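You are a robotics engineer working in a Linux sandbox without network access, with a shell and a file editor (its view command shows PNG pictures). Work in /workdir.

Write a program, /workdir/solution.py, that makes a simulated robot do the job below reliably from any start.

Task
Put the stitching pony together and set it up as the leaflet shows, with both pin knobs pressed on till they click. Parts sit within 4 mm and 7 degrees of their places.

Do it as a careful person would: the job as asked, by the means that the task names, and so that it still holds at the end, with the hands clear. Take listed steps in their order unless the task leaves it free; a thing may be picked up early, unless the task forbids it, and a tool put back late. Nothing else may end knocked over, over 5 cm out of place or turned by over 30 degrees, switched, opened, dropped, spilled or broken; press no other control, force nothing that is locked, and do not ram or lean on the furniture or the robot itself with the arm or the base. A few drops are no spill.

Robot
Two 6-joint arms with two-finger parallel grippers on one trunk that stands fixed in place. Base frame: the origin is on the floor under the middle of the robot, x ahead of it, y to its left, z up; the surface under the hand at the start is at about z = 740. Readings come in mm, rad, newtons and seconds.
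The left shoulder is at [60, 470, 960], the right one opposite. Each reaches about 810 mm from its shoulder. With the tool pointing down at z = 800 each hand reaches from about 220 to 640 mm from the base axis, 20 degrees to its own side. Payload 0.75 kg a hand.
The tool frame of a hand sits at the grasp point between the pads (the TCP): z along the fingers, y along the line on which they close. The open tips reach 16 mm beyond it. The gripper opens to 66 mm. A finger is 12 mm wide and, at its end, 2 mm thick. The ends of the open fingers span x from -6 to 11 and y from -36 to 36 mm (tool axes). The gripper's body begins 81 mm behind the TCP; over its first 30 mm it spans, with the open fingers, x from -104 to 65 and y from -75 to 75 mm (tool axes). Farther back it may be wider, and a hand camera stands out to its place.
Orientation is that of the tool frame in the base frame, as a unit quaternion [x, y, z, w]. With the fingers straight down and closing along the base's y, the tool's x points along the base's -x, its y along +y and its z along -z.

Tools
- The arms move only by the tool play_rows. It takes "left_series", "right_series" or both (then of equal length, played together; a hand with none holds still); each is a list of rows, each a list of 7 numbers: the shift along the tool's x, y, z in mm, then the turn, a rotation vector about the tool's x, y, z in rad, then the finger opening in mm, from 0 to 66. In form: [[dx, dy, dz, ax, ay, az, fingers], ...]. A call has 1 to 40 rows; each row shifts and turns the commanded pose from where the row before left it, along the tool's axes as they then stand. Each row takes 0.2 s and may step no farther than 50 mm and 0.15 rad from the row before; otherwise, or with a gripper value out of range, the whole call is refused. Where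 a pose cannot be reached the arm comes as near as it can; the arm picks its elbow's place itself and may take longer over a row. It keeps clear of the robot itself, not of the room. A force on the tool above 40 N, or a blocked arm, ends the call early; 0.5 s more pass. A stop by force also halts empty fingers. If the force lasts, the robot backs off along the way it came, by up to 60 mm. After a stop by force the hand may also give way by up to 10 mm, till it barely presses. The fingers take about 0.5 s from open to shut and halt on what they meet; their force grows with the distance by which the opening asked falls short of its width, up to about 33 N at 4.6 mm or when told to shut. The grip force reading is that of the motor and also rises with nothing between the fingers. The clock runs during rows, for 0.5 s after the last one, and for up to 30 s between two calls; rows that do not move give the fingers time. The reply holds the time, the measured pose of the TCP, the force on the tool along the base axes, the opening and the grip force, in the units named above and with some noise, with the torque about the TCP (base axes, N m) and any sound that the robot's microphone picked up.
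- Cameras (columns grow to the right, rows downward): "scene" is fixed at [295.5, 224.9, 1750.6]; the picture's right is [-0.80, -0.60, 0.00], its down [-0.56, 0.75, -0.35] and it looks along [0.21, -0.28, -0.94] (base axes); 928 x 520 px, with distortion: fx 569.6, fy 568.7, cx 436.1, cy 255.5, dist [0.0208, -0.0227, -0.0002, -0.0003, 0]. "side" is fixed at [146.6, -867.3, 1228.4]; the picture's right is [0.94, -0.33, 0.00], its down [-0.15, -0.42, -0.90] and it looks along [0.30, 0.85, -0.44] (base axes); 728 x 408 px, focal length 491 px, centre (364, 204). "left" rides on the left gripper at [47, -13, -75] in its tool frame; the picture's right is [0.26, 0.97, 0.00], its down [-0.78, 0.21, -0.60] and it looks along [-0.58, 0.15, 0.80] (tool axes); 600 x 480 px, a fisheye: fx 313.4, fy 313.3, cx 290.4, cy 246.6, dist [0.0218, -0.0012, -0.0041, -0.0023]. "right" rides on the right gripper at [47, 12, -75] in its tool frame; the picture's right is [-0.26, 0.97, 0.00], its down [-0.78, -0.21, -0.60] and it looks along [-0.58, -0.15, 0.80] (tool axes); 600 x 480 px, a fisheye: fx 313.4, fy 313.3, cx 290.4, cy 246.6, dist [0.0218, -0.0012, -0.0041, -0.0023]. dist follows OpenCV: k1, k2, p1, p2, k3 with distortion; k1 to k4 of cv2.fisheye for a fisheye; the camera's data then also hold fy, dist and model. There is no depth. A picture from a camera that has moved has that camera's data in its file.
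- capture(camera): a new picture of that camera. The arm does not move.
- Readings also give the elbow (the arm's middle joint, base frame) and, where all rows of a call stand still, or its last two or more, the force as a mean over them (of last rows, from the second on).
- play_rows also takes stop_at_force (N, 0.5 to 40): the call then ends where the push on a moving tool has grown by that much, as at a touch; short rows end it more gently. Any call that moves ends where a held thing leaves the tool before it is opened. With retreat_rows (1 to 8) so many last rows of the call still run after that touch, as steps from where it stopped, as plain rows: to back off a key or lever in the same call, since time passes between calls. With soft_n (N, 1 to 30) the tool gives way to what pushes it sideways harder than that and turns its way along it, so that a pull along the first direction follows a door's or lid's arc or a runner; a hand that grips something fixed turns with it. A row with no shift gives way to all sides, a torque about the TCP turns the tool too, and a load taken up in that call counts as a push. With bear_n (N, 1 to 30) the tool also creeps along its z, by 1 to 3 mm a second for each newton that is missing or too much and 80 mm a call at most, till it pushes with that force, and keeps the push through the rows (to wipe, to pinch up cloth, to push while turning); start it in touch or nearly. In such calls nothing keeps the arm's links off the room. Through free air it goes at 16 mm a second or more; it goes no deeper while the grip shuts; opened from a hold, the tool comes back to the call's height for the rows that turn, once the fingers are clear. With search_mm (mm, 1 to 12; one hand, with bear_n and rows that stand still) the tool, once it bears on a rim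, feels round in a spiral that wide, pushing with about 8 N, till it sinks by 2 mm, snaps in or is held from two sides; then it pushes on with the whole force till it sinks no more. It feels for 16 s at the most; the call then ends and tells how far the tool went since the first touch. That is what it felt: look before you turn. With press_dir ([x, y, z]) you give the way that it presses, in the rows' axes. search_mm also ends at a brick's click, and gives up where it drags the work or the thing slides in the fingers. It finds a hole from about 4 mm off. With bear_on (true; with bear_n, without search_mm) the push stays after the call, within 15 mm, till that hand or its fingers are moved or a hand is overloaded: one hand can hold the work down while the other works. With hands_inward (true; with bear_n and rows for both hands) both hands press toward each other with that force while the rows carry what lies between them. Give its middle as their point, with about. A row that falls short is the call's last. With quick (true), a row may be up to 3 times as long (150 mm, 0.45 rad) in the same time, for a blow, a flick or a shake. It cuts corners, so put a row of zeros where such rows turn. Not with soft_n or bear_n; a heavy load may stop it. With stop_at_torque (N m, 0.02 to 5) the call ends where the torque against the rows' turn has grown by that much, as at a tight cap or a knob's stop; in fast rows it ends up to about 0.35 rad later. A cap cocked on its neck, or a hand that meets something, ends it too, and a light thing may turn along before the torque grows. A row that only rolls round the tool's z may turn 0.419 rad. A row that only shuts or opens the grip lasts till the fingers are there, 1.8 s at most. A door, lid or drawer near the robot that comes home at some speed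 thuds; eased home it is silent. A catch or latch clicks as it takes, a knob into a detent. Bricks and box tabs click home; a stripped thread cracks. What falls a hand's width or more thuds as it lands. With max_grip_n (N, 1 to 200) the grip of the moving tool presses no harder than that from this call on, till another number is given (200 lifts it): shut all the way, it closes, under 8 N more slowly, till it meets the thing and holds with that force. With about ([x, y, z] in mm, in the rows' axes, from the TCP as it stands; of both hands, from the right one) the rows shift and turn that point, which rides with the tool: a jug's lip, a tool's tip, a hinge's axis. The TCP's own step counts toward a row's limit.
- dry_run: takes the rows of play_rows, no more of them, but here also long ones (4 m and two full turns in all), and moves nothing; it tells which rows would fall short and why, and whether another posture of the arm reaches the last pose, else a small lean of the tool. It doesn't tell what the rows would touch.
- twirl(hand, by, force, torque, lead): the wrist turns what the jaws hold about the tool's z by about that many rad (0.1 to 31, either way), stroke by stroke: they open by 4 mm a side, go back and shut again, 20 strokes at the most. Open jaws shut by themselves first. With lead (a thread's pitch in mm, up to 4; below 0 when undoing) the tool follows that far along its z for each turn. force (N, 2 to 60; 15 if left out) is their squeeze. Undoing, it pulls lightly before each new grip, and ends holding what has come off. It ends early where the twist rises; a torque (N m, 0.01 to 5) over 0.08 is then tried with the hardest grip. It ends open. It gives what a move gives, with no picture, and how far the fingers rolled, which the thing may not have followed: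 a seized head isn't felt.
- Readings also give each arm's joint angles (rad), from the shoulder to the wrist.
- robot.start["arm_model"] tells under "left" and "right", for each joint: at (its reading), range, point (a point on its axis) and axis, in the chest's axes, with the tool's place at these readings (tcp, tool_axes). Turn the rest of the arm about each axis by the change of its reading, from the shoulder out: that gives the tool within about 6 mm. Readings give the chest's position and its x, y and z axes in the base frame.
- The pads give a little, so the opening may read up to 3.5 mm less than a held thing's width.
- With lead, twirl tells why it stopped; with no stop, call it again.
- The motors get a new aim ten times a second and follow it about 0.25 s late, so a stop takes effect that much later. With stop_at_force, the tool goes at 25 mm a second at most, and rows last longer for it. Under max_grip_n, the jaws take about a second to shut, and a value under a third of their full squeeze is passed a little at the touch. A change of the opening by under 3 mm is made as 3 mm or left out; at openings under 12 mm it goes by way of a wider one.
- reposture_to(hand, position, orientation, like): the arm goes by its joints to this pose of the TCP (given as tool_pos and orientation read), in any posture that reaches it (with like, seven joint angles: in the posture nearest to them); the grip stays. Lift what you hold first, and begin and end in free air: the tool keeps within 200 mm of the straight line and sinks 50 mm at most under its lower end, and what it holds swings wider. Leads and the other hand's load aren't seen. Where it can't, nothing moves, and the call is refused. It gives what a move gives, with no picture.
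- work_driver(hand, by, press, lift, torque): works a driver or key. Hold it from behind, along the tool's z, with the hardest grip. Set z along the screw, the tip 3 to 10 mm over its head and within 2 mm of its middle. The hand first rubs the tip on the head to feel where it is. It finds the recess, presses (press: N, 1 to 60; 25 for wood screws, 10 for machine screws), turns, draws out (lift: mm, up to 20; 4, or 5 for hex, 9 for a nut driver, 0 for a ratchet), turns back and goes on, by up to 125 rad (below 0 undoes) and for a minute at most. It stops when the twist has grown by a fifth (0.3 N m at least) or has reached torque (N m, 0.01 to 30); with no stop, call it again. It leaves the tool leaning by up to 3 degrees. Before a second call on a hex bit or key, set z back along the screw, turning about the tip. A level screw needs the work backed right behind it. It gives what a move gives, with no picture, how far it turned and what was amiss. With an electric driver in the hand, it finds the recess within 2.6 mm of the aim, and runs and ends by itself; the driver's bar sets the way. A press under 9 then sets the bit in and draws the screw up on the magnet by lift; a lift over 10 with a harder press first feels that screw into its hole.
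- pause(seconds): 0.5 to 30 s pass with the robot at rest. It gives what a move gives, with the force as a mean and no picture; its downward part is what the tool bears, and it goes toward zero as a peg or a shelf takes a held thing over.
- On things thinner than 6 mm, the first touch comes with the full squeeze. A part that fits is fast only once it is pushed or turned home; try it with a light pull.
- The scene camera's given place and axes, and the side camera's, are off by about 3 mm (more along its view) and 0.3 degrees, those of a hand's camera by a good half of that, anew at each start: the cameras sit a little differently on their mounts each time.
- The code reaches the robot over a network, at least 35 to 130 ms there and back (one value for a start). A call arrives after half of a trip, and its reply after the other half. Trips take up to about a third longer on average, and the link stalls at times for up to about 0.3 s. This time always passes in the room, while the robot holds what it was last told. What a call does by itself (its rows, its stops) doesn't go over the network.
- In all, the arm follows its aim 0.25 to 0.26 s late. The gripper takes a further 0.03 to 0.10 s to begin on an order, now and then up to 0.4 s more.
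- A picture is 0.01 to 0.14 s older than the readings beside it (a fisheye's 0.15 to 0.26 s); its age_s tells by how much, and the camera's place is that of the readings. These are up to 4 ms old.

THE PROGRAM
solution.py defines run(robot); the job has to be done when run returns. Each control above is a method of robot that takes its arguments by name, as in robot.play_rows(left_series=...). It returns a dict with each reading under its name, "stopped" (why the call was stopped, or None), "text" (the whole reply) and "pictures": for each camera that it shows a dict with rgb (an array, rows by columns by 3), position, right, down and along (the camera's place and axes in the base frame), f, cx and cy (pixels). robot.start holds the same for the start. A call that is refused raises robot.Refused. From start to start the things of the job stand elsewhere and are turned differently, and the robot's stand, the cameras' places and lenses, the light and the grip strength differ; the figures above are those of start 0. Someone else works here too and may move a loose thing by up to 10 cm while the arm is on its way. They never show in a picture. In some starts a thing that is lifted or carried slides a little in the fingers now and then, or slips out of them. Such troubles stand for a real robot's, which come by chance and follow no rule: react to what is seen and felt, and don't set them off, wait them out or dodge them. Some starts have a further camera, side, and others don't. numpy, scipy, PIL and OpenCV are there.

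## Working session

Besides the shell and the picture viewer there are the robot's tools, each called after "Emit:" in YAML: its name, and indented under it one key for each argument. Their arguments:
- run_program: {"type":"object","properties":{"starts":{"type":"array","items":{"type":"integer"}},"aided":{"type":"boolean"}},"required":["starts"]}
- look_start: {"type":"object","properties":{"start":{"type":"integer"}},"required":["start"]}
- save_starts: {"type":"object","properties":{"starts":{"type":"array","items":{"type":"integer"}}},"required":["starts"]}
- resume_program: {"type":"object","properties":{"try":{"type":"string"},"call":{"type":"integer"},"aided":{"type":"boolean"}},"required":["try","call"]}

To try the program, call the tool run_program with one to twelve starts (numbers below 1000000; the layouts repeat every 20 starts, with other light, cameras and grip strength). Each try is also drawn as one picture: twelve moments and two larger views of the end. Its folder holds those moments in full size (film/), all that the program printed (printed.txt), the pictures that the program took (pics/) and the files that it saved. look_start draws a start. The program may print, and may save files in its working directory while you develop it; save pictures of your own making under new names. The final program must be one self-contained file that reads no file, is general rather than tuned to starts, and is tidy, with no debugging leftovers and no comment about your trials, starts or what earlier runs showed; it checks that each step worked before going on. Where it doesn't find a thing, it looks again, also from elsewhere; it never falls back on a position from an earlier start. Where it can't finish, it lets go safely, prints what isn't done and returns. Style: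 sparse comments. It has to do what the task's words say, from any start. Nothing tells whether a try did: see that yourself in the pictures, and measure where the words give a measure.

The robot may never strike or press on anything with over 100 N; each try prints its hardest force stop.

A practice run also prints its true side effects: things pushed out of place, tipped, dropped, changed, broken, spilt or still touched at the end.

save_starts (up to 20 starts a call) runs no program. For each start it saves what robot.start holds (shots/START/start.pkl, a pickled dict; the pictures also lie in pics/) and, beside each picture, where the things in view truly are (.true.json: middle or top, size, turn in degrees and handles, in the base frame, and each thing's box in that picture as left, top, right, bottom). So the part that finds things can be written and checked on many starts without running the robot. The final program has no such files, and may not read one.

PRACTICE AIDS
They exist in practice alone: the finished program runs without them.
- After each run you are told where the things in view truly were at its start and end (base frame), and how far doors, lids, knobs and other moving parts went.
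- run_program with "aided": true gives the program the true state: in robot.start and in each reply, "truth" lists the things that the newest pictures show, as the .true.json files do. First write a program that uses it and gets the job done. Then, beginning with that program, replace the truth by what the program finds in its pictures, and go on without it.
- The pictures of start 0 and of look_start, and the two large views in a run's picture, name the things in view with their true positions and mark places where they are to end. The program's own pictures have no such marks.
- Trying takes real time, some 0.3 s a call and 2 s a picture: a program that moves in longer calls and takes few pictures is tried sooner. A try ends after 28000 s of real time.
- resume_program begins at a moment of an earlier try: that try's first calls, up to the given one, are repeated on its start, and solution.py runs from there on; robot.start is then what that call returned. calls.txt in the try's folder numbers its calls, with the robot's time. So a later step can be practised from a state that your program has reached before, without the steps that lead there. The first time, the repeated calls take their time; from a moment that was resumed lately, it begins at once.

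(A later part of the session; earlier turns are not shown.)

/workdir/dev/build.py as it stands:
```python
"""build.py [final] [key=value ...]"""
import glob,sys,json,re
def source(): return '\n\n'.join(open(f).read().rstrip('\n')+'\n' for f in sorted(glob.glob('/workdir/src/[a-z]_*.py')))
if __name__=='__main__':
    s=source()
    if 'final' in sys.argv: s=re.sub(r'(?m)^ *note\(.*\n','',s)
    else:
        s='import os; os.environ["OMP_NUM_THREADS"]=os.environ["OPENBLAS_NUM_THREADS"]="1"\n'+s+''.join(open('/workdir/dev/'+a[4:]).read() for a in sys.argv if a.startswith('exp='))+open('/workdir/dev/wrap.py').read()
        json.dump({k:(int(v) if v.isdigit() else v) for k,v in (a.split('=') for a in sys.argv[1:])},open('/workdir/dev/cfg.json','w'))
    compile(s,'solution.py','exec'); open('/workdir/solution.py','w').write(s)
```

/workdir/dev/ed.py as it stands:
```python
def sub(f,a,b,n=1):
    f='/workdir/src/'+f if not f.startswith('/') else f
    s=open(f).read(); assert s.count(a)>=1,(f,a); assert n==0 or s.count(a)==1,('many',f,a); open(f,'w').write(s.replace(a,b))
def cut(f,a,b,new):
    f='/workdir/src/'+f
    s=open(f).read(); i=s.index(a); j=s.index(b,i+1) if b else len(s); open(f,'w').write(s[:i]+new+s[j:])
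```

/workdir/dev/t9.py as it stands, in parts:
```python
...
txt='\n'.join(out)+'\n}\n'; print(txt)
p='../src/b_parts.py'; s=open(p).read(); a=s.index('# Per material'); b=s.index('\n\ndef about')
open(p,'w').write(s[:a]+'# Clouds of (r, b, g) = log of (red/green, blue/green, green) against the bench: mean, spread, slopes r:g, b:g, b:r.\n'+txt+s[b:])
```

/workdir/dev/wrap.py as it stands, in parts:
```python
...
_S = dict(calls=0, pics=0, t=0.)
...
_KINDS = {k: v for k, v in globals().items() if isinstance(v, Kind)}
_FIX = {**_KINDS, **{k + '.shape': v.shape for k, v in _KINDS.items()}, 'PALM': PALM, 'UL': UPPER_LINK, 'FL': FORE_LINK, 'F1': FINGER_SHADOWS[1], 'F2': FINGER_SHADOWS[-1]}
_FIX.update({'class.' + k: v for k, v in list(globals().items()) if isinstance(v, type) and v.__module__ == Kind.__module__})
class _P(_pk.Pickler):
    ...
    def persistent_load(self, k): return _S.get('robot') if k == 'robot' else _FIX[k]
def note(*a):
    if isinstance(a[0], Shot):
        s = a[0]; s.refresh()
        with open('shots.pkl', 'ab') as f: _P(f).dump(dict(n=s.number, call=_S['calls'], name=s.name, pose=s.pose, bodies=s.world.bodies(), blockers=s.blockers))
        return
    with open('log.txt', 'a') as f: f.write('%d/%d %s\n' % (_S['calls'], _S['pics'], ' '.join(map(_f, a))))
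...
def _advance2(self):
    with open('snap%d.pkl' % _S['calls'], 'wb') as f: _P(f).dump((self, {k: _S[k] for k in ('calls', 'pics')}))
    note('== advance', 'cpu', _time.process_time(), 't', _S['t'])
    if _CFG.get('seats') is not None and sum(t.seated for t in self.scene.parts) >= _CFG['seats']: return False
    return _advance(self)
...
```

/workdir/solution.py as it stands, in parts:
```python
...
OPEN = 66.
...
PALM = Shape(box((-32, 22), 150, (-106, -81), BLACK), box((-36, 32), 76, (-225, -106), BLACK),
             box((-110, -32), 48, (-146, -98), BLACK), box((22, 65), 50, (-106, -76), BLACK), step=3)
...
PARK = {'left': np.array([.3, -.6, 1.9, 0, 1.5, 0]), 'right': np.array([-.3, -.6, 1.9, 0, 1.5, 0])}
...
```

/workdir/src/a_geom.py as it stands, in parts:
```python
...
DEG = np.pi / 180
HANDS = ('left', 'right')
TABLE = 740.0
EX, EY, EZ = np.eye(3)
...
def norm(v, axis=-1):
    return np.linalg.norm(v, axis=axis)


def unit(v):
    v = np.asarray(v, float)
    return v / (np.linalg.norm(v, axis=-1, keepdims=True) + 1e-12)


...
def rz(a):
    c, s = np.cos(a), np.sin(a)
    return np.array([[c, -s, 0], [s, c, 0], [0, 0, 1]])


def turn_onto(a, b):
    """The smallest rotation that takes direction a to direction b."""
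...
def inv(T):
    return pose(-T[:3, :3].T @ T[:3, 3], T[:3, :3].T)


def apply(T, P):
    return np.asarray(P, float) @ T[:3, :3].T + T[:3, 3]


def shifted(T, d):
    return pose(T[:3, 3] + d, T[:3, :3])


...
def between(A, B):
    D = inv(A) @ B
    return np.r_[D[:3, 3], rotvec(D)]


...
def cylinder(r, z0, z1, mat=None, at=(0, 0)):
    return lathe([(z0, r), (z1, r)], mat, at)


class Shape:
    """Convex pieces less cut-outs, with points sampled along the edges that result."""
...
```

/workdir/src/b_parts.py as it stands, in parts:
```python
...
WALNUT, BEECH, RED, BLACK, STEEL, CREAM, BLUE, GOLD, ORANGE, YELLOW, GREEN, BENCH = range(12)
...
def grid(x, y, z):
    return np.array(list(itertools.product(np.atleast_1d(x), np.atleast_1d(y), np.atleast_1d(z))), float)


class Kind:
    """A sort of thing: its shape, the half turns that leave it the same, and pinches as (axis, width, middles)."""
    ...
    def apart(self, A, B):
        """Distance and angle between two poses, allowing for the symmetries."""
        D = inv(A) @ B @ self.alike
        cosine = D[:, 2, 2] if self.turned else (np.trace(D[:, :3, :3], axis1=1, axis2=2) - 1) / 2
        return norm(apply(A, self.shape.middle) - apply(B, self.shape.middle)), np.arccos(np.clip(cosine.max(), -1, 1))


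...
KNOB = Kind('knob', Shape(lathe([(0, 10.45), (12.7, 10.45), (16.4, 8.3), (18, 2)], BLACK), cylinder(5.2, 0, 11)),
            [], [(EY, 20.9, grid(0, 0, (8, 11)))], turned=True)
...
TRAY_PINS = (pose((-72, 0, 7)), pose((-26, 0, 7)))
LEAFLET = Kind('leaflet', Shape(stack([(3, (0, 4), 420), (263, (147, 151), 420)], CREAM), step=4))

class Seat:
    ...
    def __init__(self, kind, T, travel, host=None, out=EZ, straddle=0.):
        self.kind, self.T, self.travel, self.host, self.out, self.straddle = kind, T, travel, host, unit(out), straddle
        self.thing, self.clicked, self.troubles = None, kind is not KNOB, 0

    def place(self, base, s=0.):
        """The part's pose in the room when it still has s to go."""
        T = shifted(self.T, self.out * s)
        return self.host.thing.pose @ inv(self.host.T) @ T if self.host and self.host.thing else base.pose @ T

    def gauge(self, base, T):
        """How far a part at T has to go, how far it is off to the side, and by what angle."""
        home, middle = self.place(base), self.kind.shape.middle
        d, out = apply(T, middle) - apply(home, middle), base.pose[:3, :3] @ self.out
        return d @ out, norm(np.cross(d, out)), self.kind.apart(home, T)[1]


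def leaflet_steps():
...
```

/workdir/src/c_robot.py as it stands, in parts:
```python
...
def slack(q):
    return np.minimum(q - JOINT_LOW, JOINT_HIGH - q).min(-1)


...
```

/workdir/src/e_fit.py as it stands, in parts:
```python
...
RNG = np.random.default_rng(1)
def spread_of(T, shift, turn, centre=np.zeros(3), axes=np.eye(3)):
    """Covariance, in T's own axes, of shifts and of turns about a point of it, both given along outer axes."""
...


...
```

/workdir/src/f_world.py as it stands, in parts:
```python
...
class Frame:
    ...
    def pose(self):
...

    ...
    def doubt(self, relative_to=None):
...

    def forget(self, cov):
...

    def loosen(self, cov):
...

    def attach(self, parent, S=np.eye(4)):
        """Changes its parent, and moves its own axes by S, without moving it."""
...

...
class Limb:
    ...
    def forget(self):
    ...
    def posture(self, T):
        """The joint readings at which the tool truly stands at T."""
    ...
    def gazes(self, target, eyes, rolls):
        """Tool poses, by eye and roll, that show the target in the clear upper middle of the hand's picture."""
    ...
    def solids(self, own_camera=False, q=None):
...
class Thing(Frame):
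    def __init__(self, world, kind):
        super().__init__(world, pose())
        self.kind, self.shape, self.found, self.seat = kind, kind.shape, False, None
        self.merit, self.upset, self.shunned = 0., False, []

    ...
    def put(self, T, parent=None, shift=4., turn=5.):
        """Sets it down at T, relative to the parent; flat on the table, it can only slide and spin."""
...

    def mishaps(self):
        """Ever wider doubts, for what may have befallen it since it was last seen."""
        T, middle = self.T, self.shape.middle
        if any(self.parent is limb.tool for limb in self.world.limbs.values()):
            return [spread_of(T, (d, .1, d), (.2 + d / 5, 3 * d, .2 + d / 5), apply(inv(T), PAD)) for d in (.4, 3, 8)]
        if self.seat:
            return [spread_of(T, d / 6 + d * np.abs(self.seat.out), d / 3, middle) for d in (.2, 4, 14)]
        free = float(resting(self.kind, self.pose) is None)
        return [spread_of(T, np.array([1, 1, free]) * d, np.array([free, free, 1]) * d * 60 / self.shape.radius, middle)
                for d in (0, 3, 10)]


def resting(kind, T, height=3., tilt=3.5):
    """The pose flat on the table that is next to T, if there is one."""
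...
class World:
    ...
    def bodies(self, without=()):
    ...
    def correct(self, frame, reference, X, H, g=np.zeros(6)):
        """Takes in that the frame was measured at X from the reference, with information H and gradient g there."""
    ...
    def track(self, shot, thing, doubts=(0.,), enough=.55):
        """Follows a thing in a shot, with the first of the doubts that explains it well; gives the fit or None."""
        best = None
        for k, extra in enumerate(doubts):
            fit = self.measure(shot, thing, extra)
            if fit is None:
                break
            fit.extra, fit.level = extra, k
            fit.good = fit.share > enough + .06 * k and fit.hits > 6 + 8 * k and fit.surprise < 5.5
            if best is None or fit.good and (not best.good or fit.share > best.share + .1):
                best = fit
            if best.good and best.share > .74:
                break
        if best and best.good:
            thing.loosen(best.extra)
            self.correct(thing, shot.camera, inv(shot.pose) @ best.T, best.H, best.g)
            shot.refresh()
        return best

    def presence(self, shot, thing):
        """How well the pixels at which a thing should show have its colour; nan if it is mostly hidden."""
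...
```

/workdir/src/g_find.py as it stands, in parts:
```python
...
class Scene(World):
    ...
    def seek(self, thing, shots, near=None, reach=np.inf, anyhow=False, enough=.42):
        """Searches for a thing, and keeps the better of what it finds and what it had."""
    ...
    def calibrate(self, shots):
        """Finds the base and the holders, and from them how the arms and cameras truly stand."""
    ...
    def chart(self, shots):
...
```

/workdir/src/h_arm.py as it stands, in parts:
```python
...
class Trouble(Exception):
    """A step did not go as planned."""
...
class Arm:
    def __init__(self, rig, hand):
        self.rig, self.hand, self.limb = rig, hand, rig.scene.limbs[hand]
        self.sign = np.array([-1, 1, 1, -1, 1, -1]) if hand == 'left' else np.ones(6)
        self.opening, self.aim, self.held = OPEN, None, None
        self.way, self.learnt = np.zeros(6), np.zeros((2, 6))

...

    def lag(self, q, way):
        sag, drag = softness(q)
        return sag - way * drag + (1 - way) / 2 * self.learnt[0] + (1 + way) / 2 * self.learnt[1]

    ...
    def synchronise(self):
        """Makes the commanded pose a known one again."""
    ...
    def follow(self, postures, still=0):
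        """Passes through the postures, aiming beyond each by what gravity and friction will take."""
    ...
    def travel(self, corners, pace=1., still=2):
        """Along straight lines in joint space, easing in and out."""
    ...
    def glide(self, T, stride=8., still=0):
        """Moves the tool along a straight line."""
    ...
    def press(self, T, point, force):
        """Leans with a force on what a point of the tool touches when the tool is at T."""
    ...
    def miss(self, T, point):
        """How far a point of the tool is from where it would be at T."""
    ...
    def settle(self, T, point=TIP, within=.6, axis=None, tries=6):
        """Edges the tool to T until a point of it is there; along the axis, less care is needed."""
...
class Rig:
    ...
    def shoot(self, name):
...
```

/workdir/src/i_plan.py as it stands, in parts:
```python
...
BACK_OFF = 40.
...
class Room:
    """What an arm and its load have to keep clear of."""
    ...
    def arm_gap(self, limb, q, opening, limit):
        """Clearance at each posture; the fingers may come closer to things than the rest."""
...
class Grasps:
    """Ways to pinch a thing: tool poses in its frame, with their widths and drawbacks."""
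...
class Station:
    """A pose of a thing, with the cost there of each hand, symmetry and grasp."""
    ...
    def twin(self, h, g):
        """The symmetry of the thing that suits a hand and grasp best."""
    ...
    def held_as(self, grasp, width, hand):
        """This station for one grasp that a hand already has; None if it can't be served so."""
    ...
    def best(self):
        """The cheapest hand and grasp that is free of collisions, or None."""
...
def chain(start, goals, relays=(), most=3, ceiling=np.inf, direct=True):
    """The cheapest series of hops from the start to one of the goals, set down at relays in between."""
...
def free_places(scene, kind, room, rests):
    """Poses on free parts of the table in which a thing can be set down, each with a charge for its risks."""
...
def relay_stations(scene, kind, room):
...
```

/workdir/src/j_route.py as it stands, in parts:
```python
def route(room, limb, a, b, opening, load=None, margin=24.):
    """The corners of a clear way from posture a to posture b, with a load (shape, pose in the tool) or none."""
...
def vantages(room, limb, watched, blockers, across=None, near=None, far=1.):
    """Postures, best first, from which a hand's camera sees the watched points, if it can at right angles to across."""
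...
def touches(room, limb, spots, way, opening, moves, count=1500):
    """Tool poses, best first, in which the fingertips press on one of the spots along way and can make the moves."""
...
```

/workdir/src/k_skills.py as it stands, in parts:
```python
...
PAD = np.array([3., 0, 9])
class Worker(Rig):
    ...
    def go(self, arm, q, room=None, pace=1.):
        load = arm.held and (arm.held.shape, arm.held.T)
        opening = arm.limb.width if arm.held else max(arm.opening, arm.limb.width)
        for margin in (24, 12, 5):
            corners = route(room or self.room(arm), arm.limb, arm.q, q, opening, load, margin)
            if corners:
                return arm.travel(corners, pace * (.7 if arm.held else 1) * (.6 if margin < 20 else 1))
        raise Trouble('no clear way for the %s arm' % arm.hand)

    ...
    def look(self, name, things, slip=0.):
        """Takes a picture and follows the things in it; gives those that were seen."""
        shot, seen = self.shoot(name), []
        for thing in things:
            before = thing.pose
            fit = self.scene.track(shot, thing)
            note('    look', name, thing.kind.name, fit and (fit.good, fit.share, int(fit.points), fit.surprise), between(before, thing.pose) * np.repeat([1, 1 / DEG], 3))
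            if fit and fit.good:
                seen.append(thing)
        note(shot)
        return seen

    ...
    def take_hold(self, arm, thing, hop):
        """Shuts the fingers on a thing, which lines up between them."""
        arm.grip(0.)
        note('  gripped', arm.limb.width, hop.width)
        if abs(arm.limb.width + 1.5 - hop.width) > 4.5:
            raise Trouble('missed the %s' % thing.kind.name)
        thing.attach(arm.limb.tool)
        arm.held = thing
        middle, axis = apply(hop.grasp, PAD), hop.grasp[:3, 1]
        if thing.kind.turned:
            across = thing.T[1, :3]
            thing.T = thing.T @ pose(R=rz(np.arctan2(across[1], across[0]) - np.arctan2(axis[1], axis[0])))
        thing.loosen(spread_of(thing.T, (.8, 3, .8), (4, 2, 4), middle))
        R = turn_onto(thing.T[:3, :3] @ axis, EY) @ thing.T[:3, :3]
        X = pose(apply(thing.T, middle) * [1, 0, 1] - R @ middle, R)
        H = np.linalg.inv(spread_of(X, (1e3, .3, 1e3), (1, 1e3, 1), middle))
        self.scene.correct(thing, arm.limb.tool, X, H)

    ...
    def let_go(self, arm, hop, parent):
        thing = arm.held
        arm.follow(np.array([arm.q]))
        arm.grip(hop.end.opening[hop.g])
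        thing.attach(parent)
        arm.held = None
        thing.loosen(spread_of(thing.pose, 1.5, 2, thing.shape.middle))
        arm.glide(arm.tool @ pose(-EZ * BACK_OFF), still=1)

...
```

```bash
cd /workdir; rm src/k_skills.py; cat > src/k_look.py <<'E'
# ---------------------------------------------------------------- getting about and looking

TOUR = [((390, 130, 1070), (480, 0), -40), ((320, 120, 1050), (340, 40), 0), ((400, 340, 1060), (430, 300), -90),
        ((520, 230, 1070), (630, 110), 20), ((520, 430, 1040), (500, 170), -120), ((280, 340, 1020), (500, 150), -20)]


class Watcher(Rig):
    def room(self, arm, extra=()):
        return Room(self.scene, [arm.held], self.other(arm).limb.solids() + list(extra))

    def go(self, arm, q):
        """Takes an arm to a posture by a clear way; False if there is none."""
        load = arm.held and (arm.held.shape, arm.held.T)
        opening = arm.limb.width if arm.held else max(arm.opening, arm.limb.width)
        for margin in (24, 12, 5) if slack(q) > -.04 else ():
            corners = route(self.room(arm), arm.limb, arm.q, q, opening, load, margin)
            if corners:
                arm.travel(corners, (.7 if arm.held else 1) * (.6 if margin < 20 else 1))
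                return True
        return False

    def reach(self, arm, T):
        if not self.go(arm, arm.posture(T)):
            raise Trouble('no clear way for the %s arm' % arm.hand)

    def park(self, *arms):
        for arm in arms or list(self.arms.values()) * 2:
            if np.abs(arm.q - PARK[arm.hand]).max() > .1:
                self.go(arm, PARK[arm.hand])

    def tour(self, raised=0.):
        """Pictures of the whole table, from the fixed cameras and from both hands."""
        self.park()
        shots = [self.shoot(name) for name in self.fixed_cameras]
        for hand, arm in self.arms.items():
            side, arm.opening = np.array([1, 1 if hand == 'left' else -1, 1]), OPEN
            for eye, target, heading in TOUR:
                Ts = arm.limb.gazes(np.r_[target, TABLE] * side, eye * side + EZ * raised, np.arange(36) * np.pi / 18)[0]
                Q = arm.limb.posture(Ts)
                q = Q[np.argmax(-Ts[:, :3, 0] @ (rz(heading * DEG)[:, 0] * side) - 10 * (slack(Q) < 0))]
                if self.room(arm).arm_gap(arm.limb, q[None], OPEN, 25)[0] > 20 and self.go(arm, q):
                    shots.append(self.shoot(hand))
            self.park(arm)
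        return shots

    def survey(self):
        for arm in sorted(self.arms.values(), key=lambda arm: -arm.tool[2, 3]):
            arm.synchronise()
            arm.travel([arm.posture(shifted(arm.tool, EZ * max(0, 1010 - arm.tool[2, 3]))), PARK[arm.hand]])
        for raised in (0, 30, 60):
            shots = self.tour(raised)
            if self.scene.calibrate(shots):
                self.scene.chart(shots)
                return True
        return False

    def look(self, name, things, shot=None):
        """Takes a picture and follows the things in it; gives those that were seen."""
        shot, seen = shot or self.shoot(name), []
        for thing in dict.fromkeys(things):
            note(before := thing.pose)
            fit = self.scene.track(shot, thing, thing.mishaps())
            note('    look', name, thing.kind.name, fit and (fit.good, fit.level, fit.share, int(fit.points), fit.surprise), between(before, thing.pose) * np.repeat([1, 1 / DEG], 3))
            seen += [thing] if fit and fit.good else []
        note(shot)
        return seen

    def peer(self, arm, watched, things=(), keep_off=(), **wishes):
        """Brings an empty hand to where its camera sees the watched points; False if it can't."""
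        arm.opening = OPEN
        blockers = self.scene.bodies(things) + self.other(arm).limb.solids()
        places = vantages(self.room(arm, keep_off), arm.limb, watched, blockers, **wishes)
        return any(self.go(arm, q) for q in itertools.islice(places, 4))

    def nearest(self, spot):
        return sorted(self.arms.values(), key=lambda arm: norm(arm.limb.origin - spot))

    def examine(self, thing, arm=None, near=None, views=1):
        """Has a hand look at a thing from nearby, from other sides if need be; True if it is there."""
        arm, sight, seen = arm or self.nearest(thing.middle)[0], None, 0
        self.park(self.other(arm))
        for _ in range(views + 1):
            if seen < views and self.peer(arm, apply(thing.pose, thing.shape.face[:16]), [thing], across=sight, near=near):
                seen += thing in self.look(arm.hand, [self.scene.base, thing.parent or thing, thing])
                sight = unit(thing.middle - arm.limb.camera.pose[:3, 3])
        return seen > 0

    def glance(self):
        """Checks in the fixed pictures that things are still where they were."""
        shots = [self.shoot(name) for name in self.fixed_cameras]
        for thing in [self.scene.base, self.scene.rack, self.scene.tray] + self.scene.parts:
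            marks = [self.scene.presence(shot, thing) for shot in shots if thing.found]
            if np.isfinite(marks).any() and np.nanmax(marks) < .3 and not thing.doubted:
                note('MISSING', thing.kind.name, marks)
                thing.doubted = True
                if not self.examine(thing):
                    thing.lose()

    def find_again(self, thing):
        """Searches for a thing round where it last was, and then all over the table."""
        scene, last = self.scene, thing.middle
        self.park()
        shots = [self.shoot(name) for name in self.fixed_cameras]
        hint = scene.seek(thing, shots, last, 140, True, .3) or scene.seek(thing, shots, anyhow=True, enough=.45)
        spot, thing.found, sight = thing.middle if hint else np.r_[last[:2], TABLE + 20], False, None
        note('HINT', thing.kind.name, hint, thing.merit, spot)
        for arm in self.nearest(spot)[:1] * 2 + self.nearest(spot)[1:]:
            self.park(self.other(arm))
            unknown = [(UNKNOWN, pose(np.r_[spot[:2], TABLE]))]
            if self.peer(arm, spot + grid((-25, 25), (-25, 25), 0), keep_off=unknown, across=sight, far=1.3):
                shots.append(self.shoot(arm.hand))
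                self.look(arm.hand, [scene.base] * scene.base.found, shots[-1])
                sight = unit(spot - shots[-1].pose[:3, 3])
        thing.found = hint
        if not scene.seek(thing, shots, spot, 140, True, .58):
            note('TOUR', thing.kind.name, thing.merit)
            shots += self.tour(20)
            any(scene.seek(thing, shots, anyhow=anyhow, enough=enough) for anyhow, enough in ((False, .6), (True, .55), (True, .4)))
        note('FOUND', thing.kind.name, thing.found, thing.merit, thing.middle, thing.pose[2, :3])
        thing.searches += 1
E
cat > src/l_handle.py <<'E'
# ---------------------------------------------------------------- handling the parts

def foremost(thing, way):
    """The middle of the end of a thing that points along way."""
    P = apply(thing.pose, thing.shape.skin)
    return P[P @ way > (P @ way).max() - 1.2].mean(0)


def has_moved(thing, T, shift=4., turn=6.):
    distance, turned = thing.kind.apart(T, thing.T)
    return distance > shift or turned > turn * DEG


class Worker(Watcher):
    def fetch(self, thing, hop):
        """Picks a thing up, unless a close look shows that it needs another plan."""
        arm, planned = self.arms[hop.hand], thing.T
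        grasp = inv(thing.pose) @ hop.start.T @ hop.grasp

        def tool(back):
            return thing.pose @ grasp @ pose(-EZ * back)
        there = self.examine(thing, arm, arm.posture(tool(BACK_OFF)))
        if not there and not thing.searches:
            thing.lose()
        if not thing.found or has_moved(thing, planned, 3, 4):
            return
        arm.opening = hop.opening
        thing.shunned.append(grasp)
        self.reach(arm, tool(BACK_OFF))
        shot = self.shoot(arm.hand)
        if thing not in self.look(arm.hand, [self.scene.base, thing], shot) and self.scene.presence(shot, thing) < .4:
            thing.lose()
        if not thing.found or has_moved(thing, planned, 6, 8):
            thing.shunned.pop()
            return
        arm.glide(tool(22))
        self.look(arm.hand, [thing])
        arm.settle(tool(20), within=1.5, axis=arm.tool[:3, 2], tries=4)
        arm.glide(tool(0))
        arm.settle(tool(0), within=1.2, tries=3)
        self.look(arm.hand, [thing])
        self.take_hold(arm, thing, hop)
        self.look(arm.hand, [thing])
        arm.glide(shifted(arm.tool, hop.start.way), 6, still=1)
        self.look(arm.hand, [thing])
        note('  lifted', arm.limb.width, between(grasp, inv(thing.T)) * np.repeat([1, 1 / DEG], 3))

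    def take_hold(self, arm, thing, hop):
        """Shuts the fingers on a thing, which lines up between them."""
        arm.grip(0.)
        note('  gripped', arm.limb.width, hop.width)
        if abs(arm.limb.width + 1 - hop.width) > 4.5:
            raise Trouble('missed the %s' % thing.kind.name)
        arm.held, arm.hold, arm.goal, thing.searches, thing.doubted = thing, arm.limb.width, hop.end, 0, False
        middle, axis = apply(hop.grasp, PAD), hop.grasp[:3, 1]
        across = arm.tool[:3, 1] @ thing.pose[:3, :3]
        spin_to = np.arctan2(across[1], across[0]) - np.arctan2(axis[1], axis[0]) if thing.kind.turned else 0
        thing.attach(arm.limb.tool, pose(R=rz(spin_to)))
        thing.loosen(spread_of(thing.T, (.8, 3, .8), (4, 2, 4), middle))
        R = turn_onto(thing.T[:3, :3] @ axis, EY) @ thing.T[:3, :3]
        X = pose(apply(thing.T, middle) * [1, 0, 1] - R @ middle, R)
        self.scene.correct(thing, arm.limb.tool, X, np.linalg.inv(spread_of(X, (1e3, .3, 1e3), (1, 1e3, 1), middle)))

    def deliver(self, arm):
        """Takes what a hand holds to its goal or, if it can't, to a free place."""
        thing, goal = arm.held, arm.goal
        station = goal and goal.held_as(inv(thing.T), arm.hold, arm.hand) or self.refuge(arm)
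        note('  deliver', thing.kind.name, 'seat' if station.seat else 'relay', station.T[:3, 3], station.T[2, :3])
        thing.attach(thing.parent, inv(station.twin(HANDS.index(arm.hand), 0)))
        arm.goal, grip = None, thing.T
        for extra in (30, 0):
            T = shifted(station.T, station.way + extra * unit(station.way)) @ inv(thing.T)
            if not extra:
                self.reach(arm, T)
            elif slack(arm.posture(T)) < 0 or station.room.arm_gap(arm.limb, arm.posture(T)[None], arm.hold, 8)[0] < 5:
                continue
            else:
                self.go(arm, arm.posture(T))
            self.look(arm.hand, [self.scene.base, thing])
            if has_moved(thing, grip, 5, 6):
                arm.goal = goal
                return
        self.insert(arm, station) if station.seat else self.set_down(arm, station)

    def refuge(self, arm):
        thing, room = arm.held, Room(self.scene, [arm.held])
        Ts, charges = free_places(self.scene, thing.kind, room, np.array(thing.kind.rests))
        charges = charges + norm(Ts[:, :3, 3] - thing.middle) / 150 + 10 * (thing.kind.turned & (np.abs(Ts[:, 2, 2]) < .99))
        grasp = Grasps([inv(thing.T)], [arm.hold], [0.])
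        for k in np.argsort(charges)[:1200]:
            station = Station(self.scene, thing.kind, Ts[k], room, grasps=grasp).held_as(grasp.T[0], arm.hold, arm.hand)
            if station and station.cost.min() < 4 + 3 * RNG.exponential():
                return station
        raise Trouble('no place to put the %s down' % thing.kind.name)

    def feed(self, arm, tool, point, out, steps, firm):
        """Moves the tool in through the steps, until something holds it back by more than firm (mm)."""
        for s in steps:
            arm.glide(tool(s), 3)
            note('  feed', s, arm.miss(tool(s), point), arm.force)
            if arm.miss(tool(s), point) @ out > firm:
                break

    def let_go(self, arm, opening):
        thing = arm.held
        arm.follow(np.array([arm.q]))
        arm.held, arm.hold = None, 0.
        thing.attach(thing.seat and self.scene.base)
        arm.grip(opening)
        arm.glide(arm.tool @ pose(-EZ * BACK_OFF), still=1)

    def set_down(self, arm, station):
        thing = arm.held

        def tool(s):
            return shifted(station.T, EZ * s) @ inv(thing.T)
        arm.glide(tool(5))
        point = apply(inv(arm.tool), foremost(thing, -EZ))
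        self.feed(arm, tool, point, EZ, [1, -2.5, -5, -8], 3)
        note('  down', between(station.T, thing.pose) * np.repeat([1, 1 / DEG], 3))
        self.let_go(arm, station.opening[0])
        rest = resting(thing.kind, thing.pose, 30, 30)
        thing.put(thing.pose if rest is None else rest, None, 2.5, 3)
        thing.shunned = thing.shunned[:-1] if station.T is getattr(arm, 'aimed', station.T) else thing.shunned
        if thing not in self.look(arm.hand, [thing]) and not self.examine(thing, arm):
            thing.lose()

    def insert(self, arm, station):
        """Feeds the held part into its seat under the eyes of both hands, and lets it go there."""
        thing, seat, base, other = arm.held, station.seat, self.scene.base, self.other(arm)
        things, out = [base, seat.host.thing if seat.host else base, thing], unit(station.way)

        def tool(s):
            return shifted(seat.place(base, s), offset) @ inv(thing.T)

        def look():
            for name in cameras:
                self.look(name, things)
            return seat.gauge(base, thing.pose)
        offset, grip, firm = np.zeros(3), thing.T, 5
        P = apply(thing.pose, thing.shape.skin)
        lead = P[P @ out < (P @ out).min() + 25]
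        lead = lead[::1 + len(lead) // 16]
        sweep = [solid for T in (tool(seat.travel), tool(station.short), tool(station.short) @ pose(-EZ * BACK_OFF))
                 for solid in arm.limb.solids(q=arm.posture(T))]
        sight = unit(lead.mean(0) - arm.limb.camera.pose[:3, 3])
        cameras = [arm.hand] + [other.hand] * self.peer(other, np.vstack([lead, lead - 14 * out]), things, sweep, across=sight)
        left, aside, _ = look()
        try:
            for attempt in range(7):
                point = apply(inv(arm.tool), foremost(thing, -out))
                if left > seat.travel - 3.5 or aside > 5:
                    arm.glide(tool(seat.travel + 6), 4)
                    if has_moved(thing, grip, 8, 9):
                        arm.goal = station
                        return
                    offset = np.cross(out, np.cross(out, RNG.normal(size=3)))
                    offset = unit(offset) * min(max(attempt - 1, 0), 2)
                    look()
                    note('  doubt', np.sqrt(np.diag(thing.doubt(things[1]))) * np.repeat([1, 1 / DEG], 3))
                    arm.settle(tool(seat.travel + 2.5), point, .7, out)
                    steps = np.r_[seat.travel - np.array([1, 4.5, 8]), np.arange(seat.travel - 15, station.short, -8)]
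                elif left > station.short + 1.5 and firm < 12 and seat.clicked:
                    steps, firm = np.arange(left - 4, station.short - 8, -5), firm + 4
                else:
                    break
                self.feed(arm, tool, point, out, np.r_[steps, station.short - 2.5][np.r_[steps > station.short - 9, True]], firm)
                left, aside, tilt = look()
                note('  gauge', left, aside, tilt / DEG)
            else:
                raise Trouble('the %s does not go in' % thing.kind.name)
            if not seat.clicked:
                self.press_on(arm, seat, tool(0), point, out)
                left, aside, _ = look()
        except Trouble:
            if arm.holds():
                arm.glide(tool(seat.travel + 10), 4)
            raise
        seat.thing, thing.seat = thing, seat
        self.let_go(arm, station.opening[0])
        thing.forget(spread_of(thing.T, 1.2 + .6 * abs(left * seat.out[2]) * np.abs(seat.out), 2, thing.shape.middle))
        seen = [thing in self.look(name, things) for name in cameras]
        note('  SEATED', thing.kind.name, seen, np.array(seat.gauge(base, thing.pose)) * [1, 1, 1 / DEG], between(seat.T, thing.T) * np.repeat([1, 1 / DEG], 3))
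        if not any(seen) and not self.examine(thing):
            thing.lose()

    def press_on(self, arm, seat, T, point, out):
        """Presses ever harder until the catch clicks."""
        self.heard = ''
        for force in range(6, 36, 4):
            arm.press(T, point, -out * force)
            note('  press', force, arm.miss(T, point), arm.force)
            if 'click' in self.heard:
                seat.clicked = True
                break
        arm.press(arm.tool, point, -out)

    def shove(self, seat):
        """Pushes a part home with the fingertips."""
        thing, base = seat.thing, self.scene.base
        out, left = base.pose[:3, :3] @ seat.out, max(seat.gauge(base, thing.pose)[0], 0)
        spot, moves, options = foremost(thing, out), [pose(out * 16), pose(), pose(-out * left)], []
        for arm in self.arms.values():
            Ts, costs = touches(Room(self.scene, [thing]), arm.limb, spot[None], -out, seat.straddle, moves)
            clear = Room(self.scene).arm_gap(arm.limb, arm.posture(pose(out * 4) @ Ts), seat.straddle, 8) > 2
            options += [(cost, arm, T) for cost, T in zip(costs[clear][:1], Ts[clear])]
        if not options:
            raise Trouble('no way to push the %s home' % thing.kind.name)
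        _, arm, T = min(options, key=lambda option: option[0])
        touch, point = inv(thing.pose) @ T, apply(inv(T), spot)
        note('  shove', arm.hand, left, T[:3, 2])
        self.park(self.other(arm))
        arm.opening = seat.straddle
        self.reach(arm, shifted(T, out * 16))
        self.look(arm.hand, [base, thing])
        T = thing.pose @ touch

        def tool(s):
            return shifted(T, out * (s - left))
        arm.settle(tool(left + 5), point, 1., out)
        self.feed(arm, tool, point, out, np.r_[np.arange(left, 0, -7), -2, -5, -9], 5 + 7 * out[2])
        if not seat.clicked:
            self.press_on(arm, seat, tool(0), point, out)
        went = np.clip(-arm.miss(T, point) @ out, 0, left)
        thing.T = shifted(thing.T, -seat.out * went)
        thing.loosen(spread_of(thing.T, 1 + 2 * np.abs(seat.out), 1.5, thing.shape.middle))
        arm.glide(tool(left - went + 20), still=1)
        self.look(arm.hand, [base, thing])

    def recover(self):
        """Takes stock after a trouble, and draws the empty hands back."""
        for arm in self.arms.values():
            if arm.held and not arm.holds():
                arm.held.lose()
                arm.held = None
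            if not arm.held and np.abs(arm.q - PARK[arm.hand]).max() > .1:
                if arm.limb.width > arm.opening + 4:
                    arm.grip(min(arm.limb.width + 10, OPEN))
                Ts = [arm.tool] + [shifted(arm.tool, 45 * unit(EZ * up - arm.tool[:3, 2])) for up in (0, 1, 9)]
                Q = arm.posture(np.array(Ts))
                k = np.argmax(self.room(arm).arm_gap(arm.limb, Q, arm.limb.width, 30) - 100 * (slack(Q) < -.04) - [5, 0, 3, 6])
                if k:
                    arm.glide(Ts[k], still=1)
E
cat > src/z_main.py <<'E'
# ---------------------------------------------------------------- the job

class Job(Worker):
    def __init__(self, robot):
        super().__init__(robot)
        self.steps, self.surveyed, self.inspected, self.current = leaflet_steps(), False, False, None
        self.seats = [seat for step in self.steps for seat in step]

    def start_station(self, thing, room):
        way, base = EZ * 30, self.scene.base
        for seat in self.seats:
            left, aside, tilt = seat.gauge(base, thing.pose)
            if seat.kind is thing.kind and -5 < left < seat.travel and aside < 6 and tilt < 15 * DEG:
                way = base.pose[:3, :3] @ seat.out * (seat.travel + 10 - left)
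        station = Station(self.scene, thing.kind, thing.pose, room, way)
        for G in thing.shunned:
            D = inv(G) @ thing.kind.alike[:, None] @ station.grasps.T
            station.cost += 4 * np.exp(-(norm(D[..., :3, 3]) / 15) ** 2 - (3 - np.trace(D[..., :3, :3], axis1=2, axis2=3)) * 4)
        return station

    def seat_stations(self, seats, room):
        base = self.scene.base
        return [Station(self.scene, seat.kind, seat.place(base), room, base.pose[:3, :3] @ seat.out * (seat.travel + 10), 3.,
                        seat=seat) for seat in seats]

    def plan(self, thing, seats):
        room = Room(self.scene, [thing])
        start, goals = self.start_station(thing, room), self.seat_stations(seats, room)
        if not start.best():
            return None
        return chain(start, goals, most=1, ceiling=9) or chain(start, goals, relay_stations(self.scene, thing.kind, room))

    def fill(self, seats):
        """Makes one move toward filling one of the seats."""
        things = [thing for thing in self.scene.parts if not thing.seat and any(seat.kind is thing.kind for seat in seats)]
        plans = [(self.plan(thing, [seat for seat in seats if seat.kind is thing.kind]), thing) for thing in things if thing.found]
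        hops, thing = min(plans, key=lambda plan: plan[0][0].cost if plan[0] else np.inf, default=(None, None))
        if hops:
            note('PLAN', thing.kind.name, [hop.hand for hop in hops], hops[0].cost, 'grasp', hops[0].grasp[:3, 3], hops[0].grasp[:3, 2], hops[0].width)
            return self.fetch(thing, hops[0])
        for thing in things:
            if not thing.found:
                return self.find_again(thing)
        raise Trouble('no way to place the %s' % things[0].kind.name)

    def is_home(self, seat):
        left, aside, tilt = seat.gauge(self.scene.base, seat.thing.pose)
        fussy = seat.mends < 2
        return seat.clicked and np.hypot(left, aside) < (2.5 if fussy else 3.8) and tilt < (4.5 if fussy else 6.5) * DEG

    def mend(self, seat):
        thing = seat.thing
        seat.mends += 1
        there = self.examine(thing, views=2)
        left, aside, tilt = seat.gauge(self.scene.base, thing.pose)
        note('MEND', thing.kind.name, there, left, aside, tilt / DEG)
        if not there:
            thing.lose()
        elif self.is_home(seat):
            return
        elif aside < 4 and tilt < 12 * DEG and left < seat.travel and seat.mends % 4:
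            self.shove(seat)
        else:
            thing.unseat()

    def advance(self):
        """Makes one more move of the job; False when nothing is left."""
        if not self.surveyed:
            self.surveyed = self.survey()
            return self.surveyed
        for arm in self.arms.values():
            if arm.held:
                self.deliver(arm)
                return True
        self.glance()
        for thing in self.scene.things:
            if not thing.found and not thing.searches:
                self.find_again(thing)
        for step in self.steps:
            for seat in step:
                if seat.thing and not self.is_home(seat):
                    self.current, self.inspected = seat, False
                    self.mend(seat)
                    return True
            seats = [seat for seat in step if not seat.thing]
            if seats:
                self.current, self.inspected = seats[0], False
                self.fill(seats)
                return True
        if not self.inspected:
            self.inspect()
            self.inspected = True
            return True
        return False

    def inspect(self):
        """Looks the finished pony over from several sides."""
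        base, seen = self.scene.base, set()
        for x, z in ((-128, 60), (-40, 80), (0, 160), (110, 50)):
            spot = apply(base.pose, (x, 0, z))
            arm = self.nearest(spot)[0]
            self.park(self.other(arm))
            if self.peer(arm, spot + grid((-15, 15), (-15, 15), 25), self.scene.parts):
                seen.update(self.look(arm.hand, [base] + [seat.thing for seat in self.seats]))
        for thing in self.scene.parts:
            note('FINAL', thing.kind.name, thing in seen, np.array(thing.seat.gauge(base, thing.pose)) * [1, 1, 1 / DEG])
            if thing not in seen:
                self.examine(thing)

    def work(self):
        shaken = False
        for _ in range(160):
            try:
                if shaken:
                    shaken = False
                    self.recover()
                if not self.advance():
                    break
            except Trouble as trouble:
                note('TROUBLE', trouble)
                shaken = True
                if self.current:
                    self.current.troubles += 1
                    if self.current.troubles > 7:
                        break
        self.finish()

    def finish(self):
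        try:
            self.recover()
            for arm in self.arms.values():
                if arm.held:
                    arm.goal = None
                    self.deliver(arm)
            self.park()
        except Trouble as trouble:
            print('Could not clear away:', trouble)
        undone = [seat.kind.name for seat in self.seats if not (seat.thing and self.is_home(seat))]
        print('Not done: ' + ', '.join(undone) if undone else 'The stitching pony is set up.')


def run(robot):
    Job(robot).work()
E
cd dev; python3 - <<'E'
from ed import *
sub('f_world.py',"self.merit, self.upset, self.shunned = 0., False, []","self.merit, self.upset, self.doubted, self.searches, self.shunned = 0., False, False, 0, []")
sub('f_world.py','''    def mishaps(self):''','''    def unseat(self):
        if self.seat:
            self.seat.thing, self.seat.clicked, self.seat = None, self.kind is not KNOB, None
        self.attach(None)

    def lose(self):
        self.unseat()
        self.found, self.upset, self.searches, self.shunned = False, True, 0, []

    def mishaps(self):''')
sub('f_world.py',"fit.hits > 6 + 8 * k","fit.hits > 6 + k * thing.shape.radius / 3")
sub('b_parts.py',"self.thing, self.clicked, self.troubles = None, kind is not KNOB, 0","self.thing, self.clicked, self.troubles, self.mends = None, kind is not KNOB, 0, 0")
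sub('b_parts.py',"LEAFLET = Kind(","UNKNOWN = Shape(cylinder(90, 0, 120, BLACK), step=8)\nLEAFLET = Kind(")
sub('h_arm.py',"self.opening, self.aim, self.held = OPEN, None, None","self.opening, self.aim, self.held, self.hold, self.goal = OPEN, None, None, 0., None")
sub('h_arm.py',"    def lag(self","    def holds(self):\n        return self.held and self.limb.width > self.hold * .6 - 1\n\n    def lag(self")
sub('l_handle.py',"        thing.shunned = thing.shunned[:-1] if station.T is getattr(arm, 'aimed', station.T) else thing.shunned\n","")
sub('l_handle.py',"""        self.insert(arm, station) if station.seat else self.set_down(arm, station)
""","""        self.insert(arm, station) if station.seat else self.set_down(arm, station)
        if goal and not arm.held:
            del thing.shunned[-1:]
""")
sub('/workdir/dev/wrap.py',"def note(*a):\n","def note(*a):\n    if isinstance(a[0], np.ndarray): return\n")
sub('/workdir/dev/wrap.py',"sum(t.seated for t in self.scene.parts)","sum(t.seat is not None for t in self.scene.parts)")
sub('/workdir/dev/wrap.py',"    with open('snap%d.pkl' % _S['calls'], 'wb') as f: _P(f).dump((self, {k: _S[k] for k in ('calls', 'pics')}))","    if not any(a.held for a in self.arms.values()):\n        with open('snap%d.pkl' % _S['calls'], 'wb') as f: _P(f).dump((self, {k: _S[k] for k in ('calls', 'pics')}))")
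sub('/workdir/dev/wrap.py',"'PALM': PALM,","'PALM': PALM, 'UNK': UNKNOWN,")
sub('l_handle.py',"        arm.held, arm.hold = None, 0.\n","        arm.held = None\n")
sub('l_handle.py',"                arm.held = None\n","                arm.held = arm.goal = None\n")
E
cd ..; python3 dev/build.py
```

```text
(no output)
```

Emit:
run_program:
  starts: [28,3]

```text
start 28: the program ran to its end; ended at 8391 s after 5092 calls; force stops 0; side effects: none; picture: runs/020_start28/film.png
truly, at the start (base frame, mm): stitching pony base middle [485.0, 5.0, 761.0], turned -90.0 degrees; spacer block middle [317.0, 230.0, 781.0], turned -42.0 degrees; pony jaw middle [609.0, 139.0, 758.0], turned 92.0 degrees; leather jaw cover middle [392.0, 14.0, 751.0], turned -1.0 degrees; pony jaw middle [510.0, 330.0, 758.0], turned -90.0 degrees; leather jaw cover middle [681.0, -269.0, 751.0], turned -110.0 degrees; draw bar middle [297.0, -153.0, 747.0], turned -112.0 degrees; leather washer middle [387.0, -60.0, 757.0], turned 21.0 degrees; wedge middle [634.0, -93.0, 768.0], turned -40.0 degrees; reel pin middle [303.0, 133.0, 785.0], turned -87.0 degrees; thread reel middle [526.0, -251.0, 764.0], turned -174.0 degrees; reel pin middle [306.0, 87.0, 785.0], turned -87.0 degrees; thread reel middle [403.0, -283.0, 764.0], turned -154.0 degrees; needle case middle [584.0, -8.0, 771.0], turned 163.0 degrees; beeswax block middle [529.0, -327.0, 752.0], turned -172.0 degrees; pin knob middle [607.0, -165.0, 749.0], turned 135.0 degrees
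truly, at the end (base frame, mm): stitching pony base middle [498.0, -10.0, 761.0], turned -92.0 degrees; spacer block middle [498.0, -10.0, 811.0], turned 88.0 degrees; pony jaw middle [498.0, -28.0, 838.0], turned -92.0 degrees; leather jaw cover middle [498.0, -21.0, 913.0], turned 88.0 degrees; pony jaw middle [499.0, 8.0, 838.0], turned 88.0 degrees; leather jaw cover middle [499.0, -1.0, 913.0], turned -92.0 degrees; draw bar middle [498.0, -11.0, 817.0], turned -92.0 degrees; leather washer middle [500.0, 28.0, 817.0], turned -92.0 degrees; wedge middle [500.0, 43.0, 825.0], turned 89.0 degrees; reel pin middle [474.0, 119.0, 809.0], turned 137.0 degrees; thread reel middle [475.0, 118.0, 805.0], turned 59.0 degrees; reel pin middle [530.0, 117.0, 787.0], turned -13.0 degrees; thread reel middle [530.0, 117.0, 788.0], turned -44.0 degrees; needle case middle [584.0, -8.0, 771.0], turned 163.0 degrees; beeswax block middle [529.0, -327.0, 752.0], turned -172.0 degrees; pin knob middle [607.0, -165.0, 749.0], turned 135.0 degrees

start 3: the program ran to its end; ended at 411 s after 305 calls; force stops 0; side effects: none; picture: runs/020_start3/film.png
truly, at the start (base frame, mm): stitching pony base middle [494.0, -2.0, 761.0], turned -91.0 degrees; spacer block middle [335.0, -43.0, 781.0], turned 111.0 degrees; pony jaw middle [286.0, 252.0, 754.0], turned 57.0 degrees; leather jaw cover middle [341.0, -306.0, 751.0], turned -76.0 degrees; pony jaw middle [519.0, 336.0, 754.0], turned -4.0 degrees; leather jaw cover middle [648.0, -322.0, 751.0], turned 136.0 degrees; draw bar middle [308.0, -166.0, 747.0], turned -90.0 degrees; leather washer middle [401.0, 60.0, 757.0], turned 155.0 degrees; wedge middle [614.0, -73.0, 768.0], turned 65.0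 degrees; reel pin middle [314.0, 169.0, 785.0], turned -87.0 degrees; thread reel middle [527.0, -284.0, 764.0], turned -12.0 degrees; reel pin middle [316.0, 123.0, 785.0], turned -87.0 degrees; thread reel middle [579.0, -219.0, 764.0], turned 62.0 degrees; needle case middle [408.0, -55.0, 771.0], turned 162.0 degrees; beeswax block middle [595.0, -152.0, 752.0], turned 1.0 degrees; pin knob middle [362.0, -252.0, 749.0], turned 179.0 degrees
truly, at the end (base frame, mm): stitching pony base middle [494.0, -2.0, 761.0], turned -91.0 degrees; spacer block middle [494.0, -2.0, 811.0], turned -91.0 degrees; pony jaw middle [286.0, 252.0, 754.0], turned 57.0 degrees; leather jaw cover middle [341.0, -306.0, 751.0], turned -76.0 degrees; pony jaw middle [494.0, -20.0, 838.0], turned -91.0 degrees; leather jaw cover middle [648.0, -322.0, 751.0], turned 136.0 degrees; draw bar middle [308.0, -166.0, 747.0], turned -90.0 degrees; leather washer middle [401.0, 60.0, 757.0], turned 155.0 degrees; wedge middle [614.0, -73.0, 768.0], turned 65.0 degrees; reel pin middle [314.0, 169.0, 785.0], turned -87.0 degrees; thread reel middle [527.0, -284.0, 764.0], turned -12.0 degrees; reel pin middle [316.0, 123.0, 785.0], turned -87.0 degrees; thread reel middle [579.0, -219.0, 764.0], turned 62.0 degrees; needle case middle [408.0, -55.0, 771.0], turned 162.0 degrees; beeswax block middle [595.0, -152.0, 752.0], turned 1.0 degrees; pin knob middle [362.0, -252.0, 749.0], turned 179.0 degrees
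```

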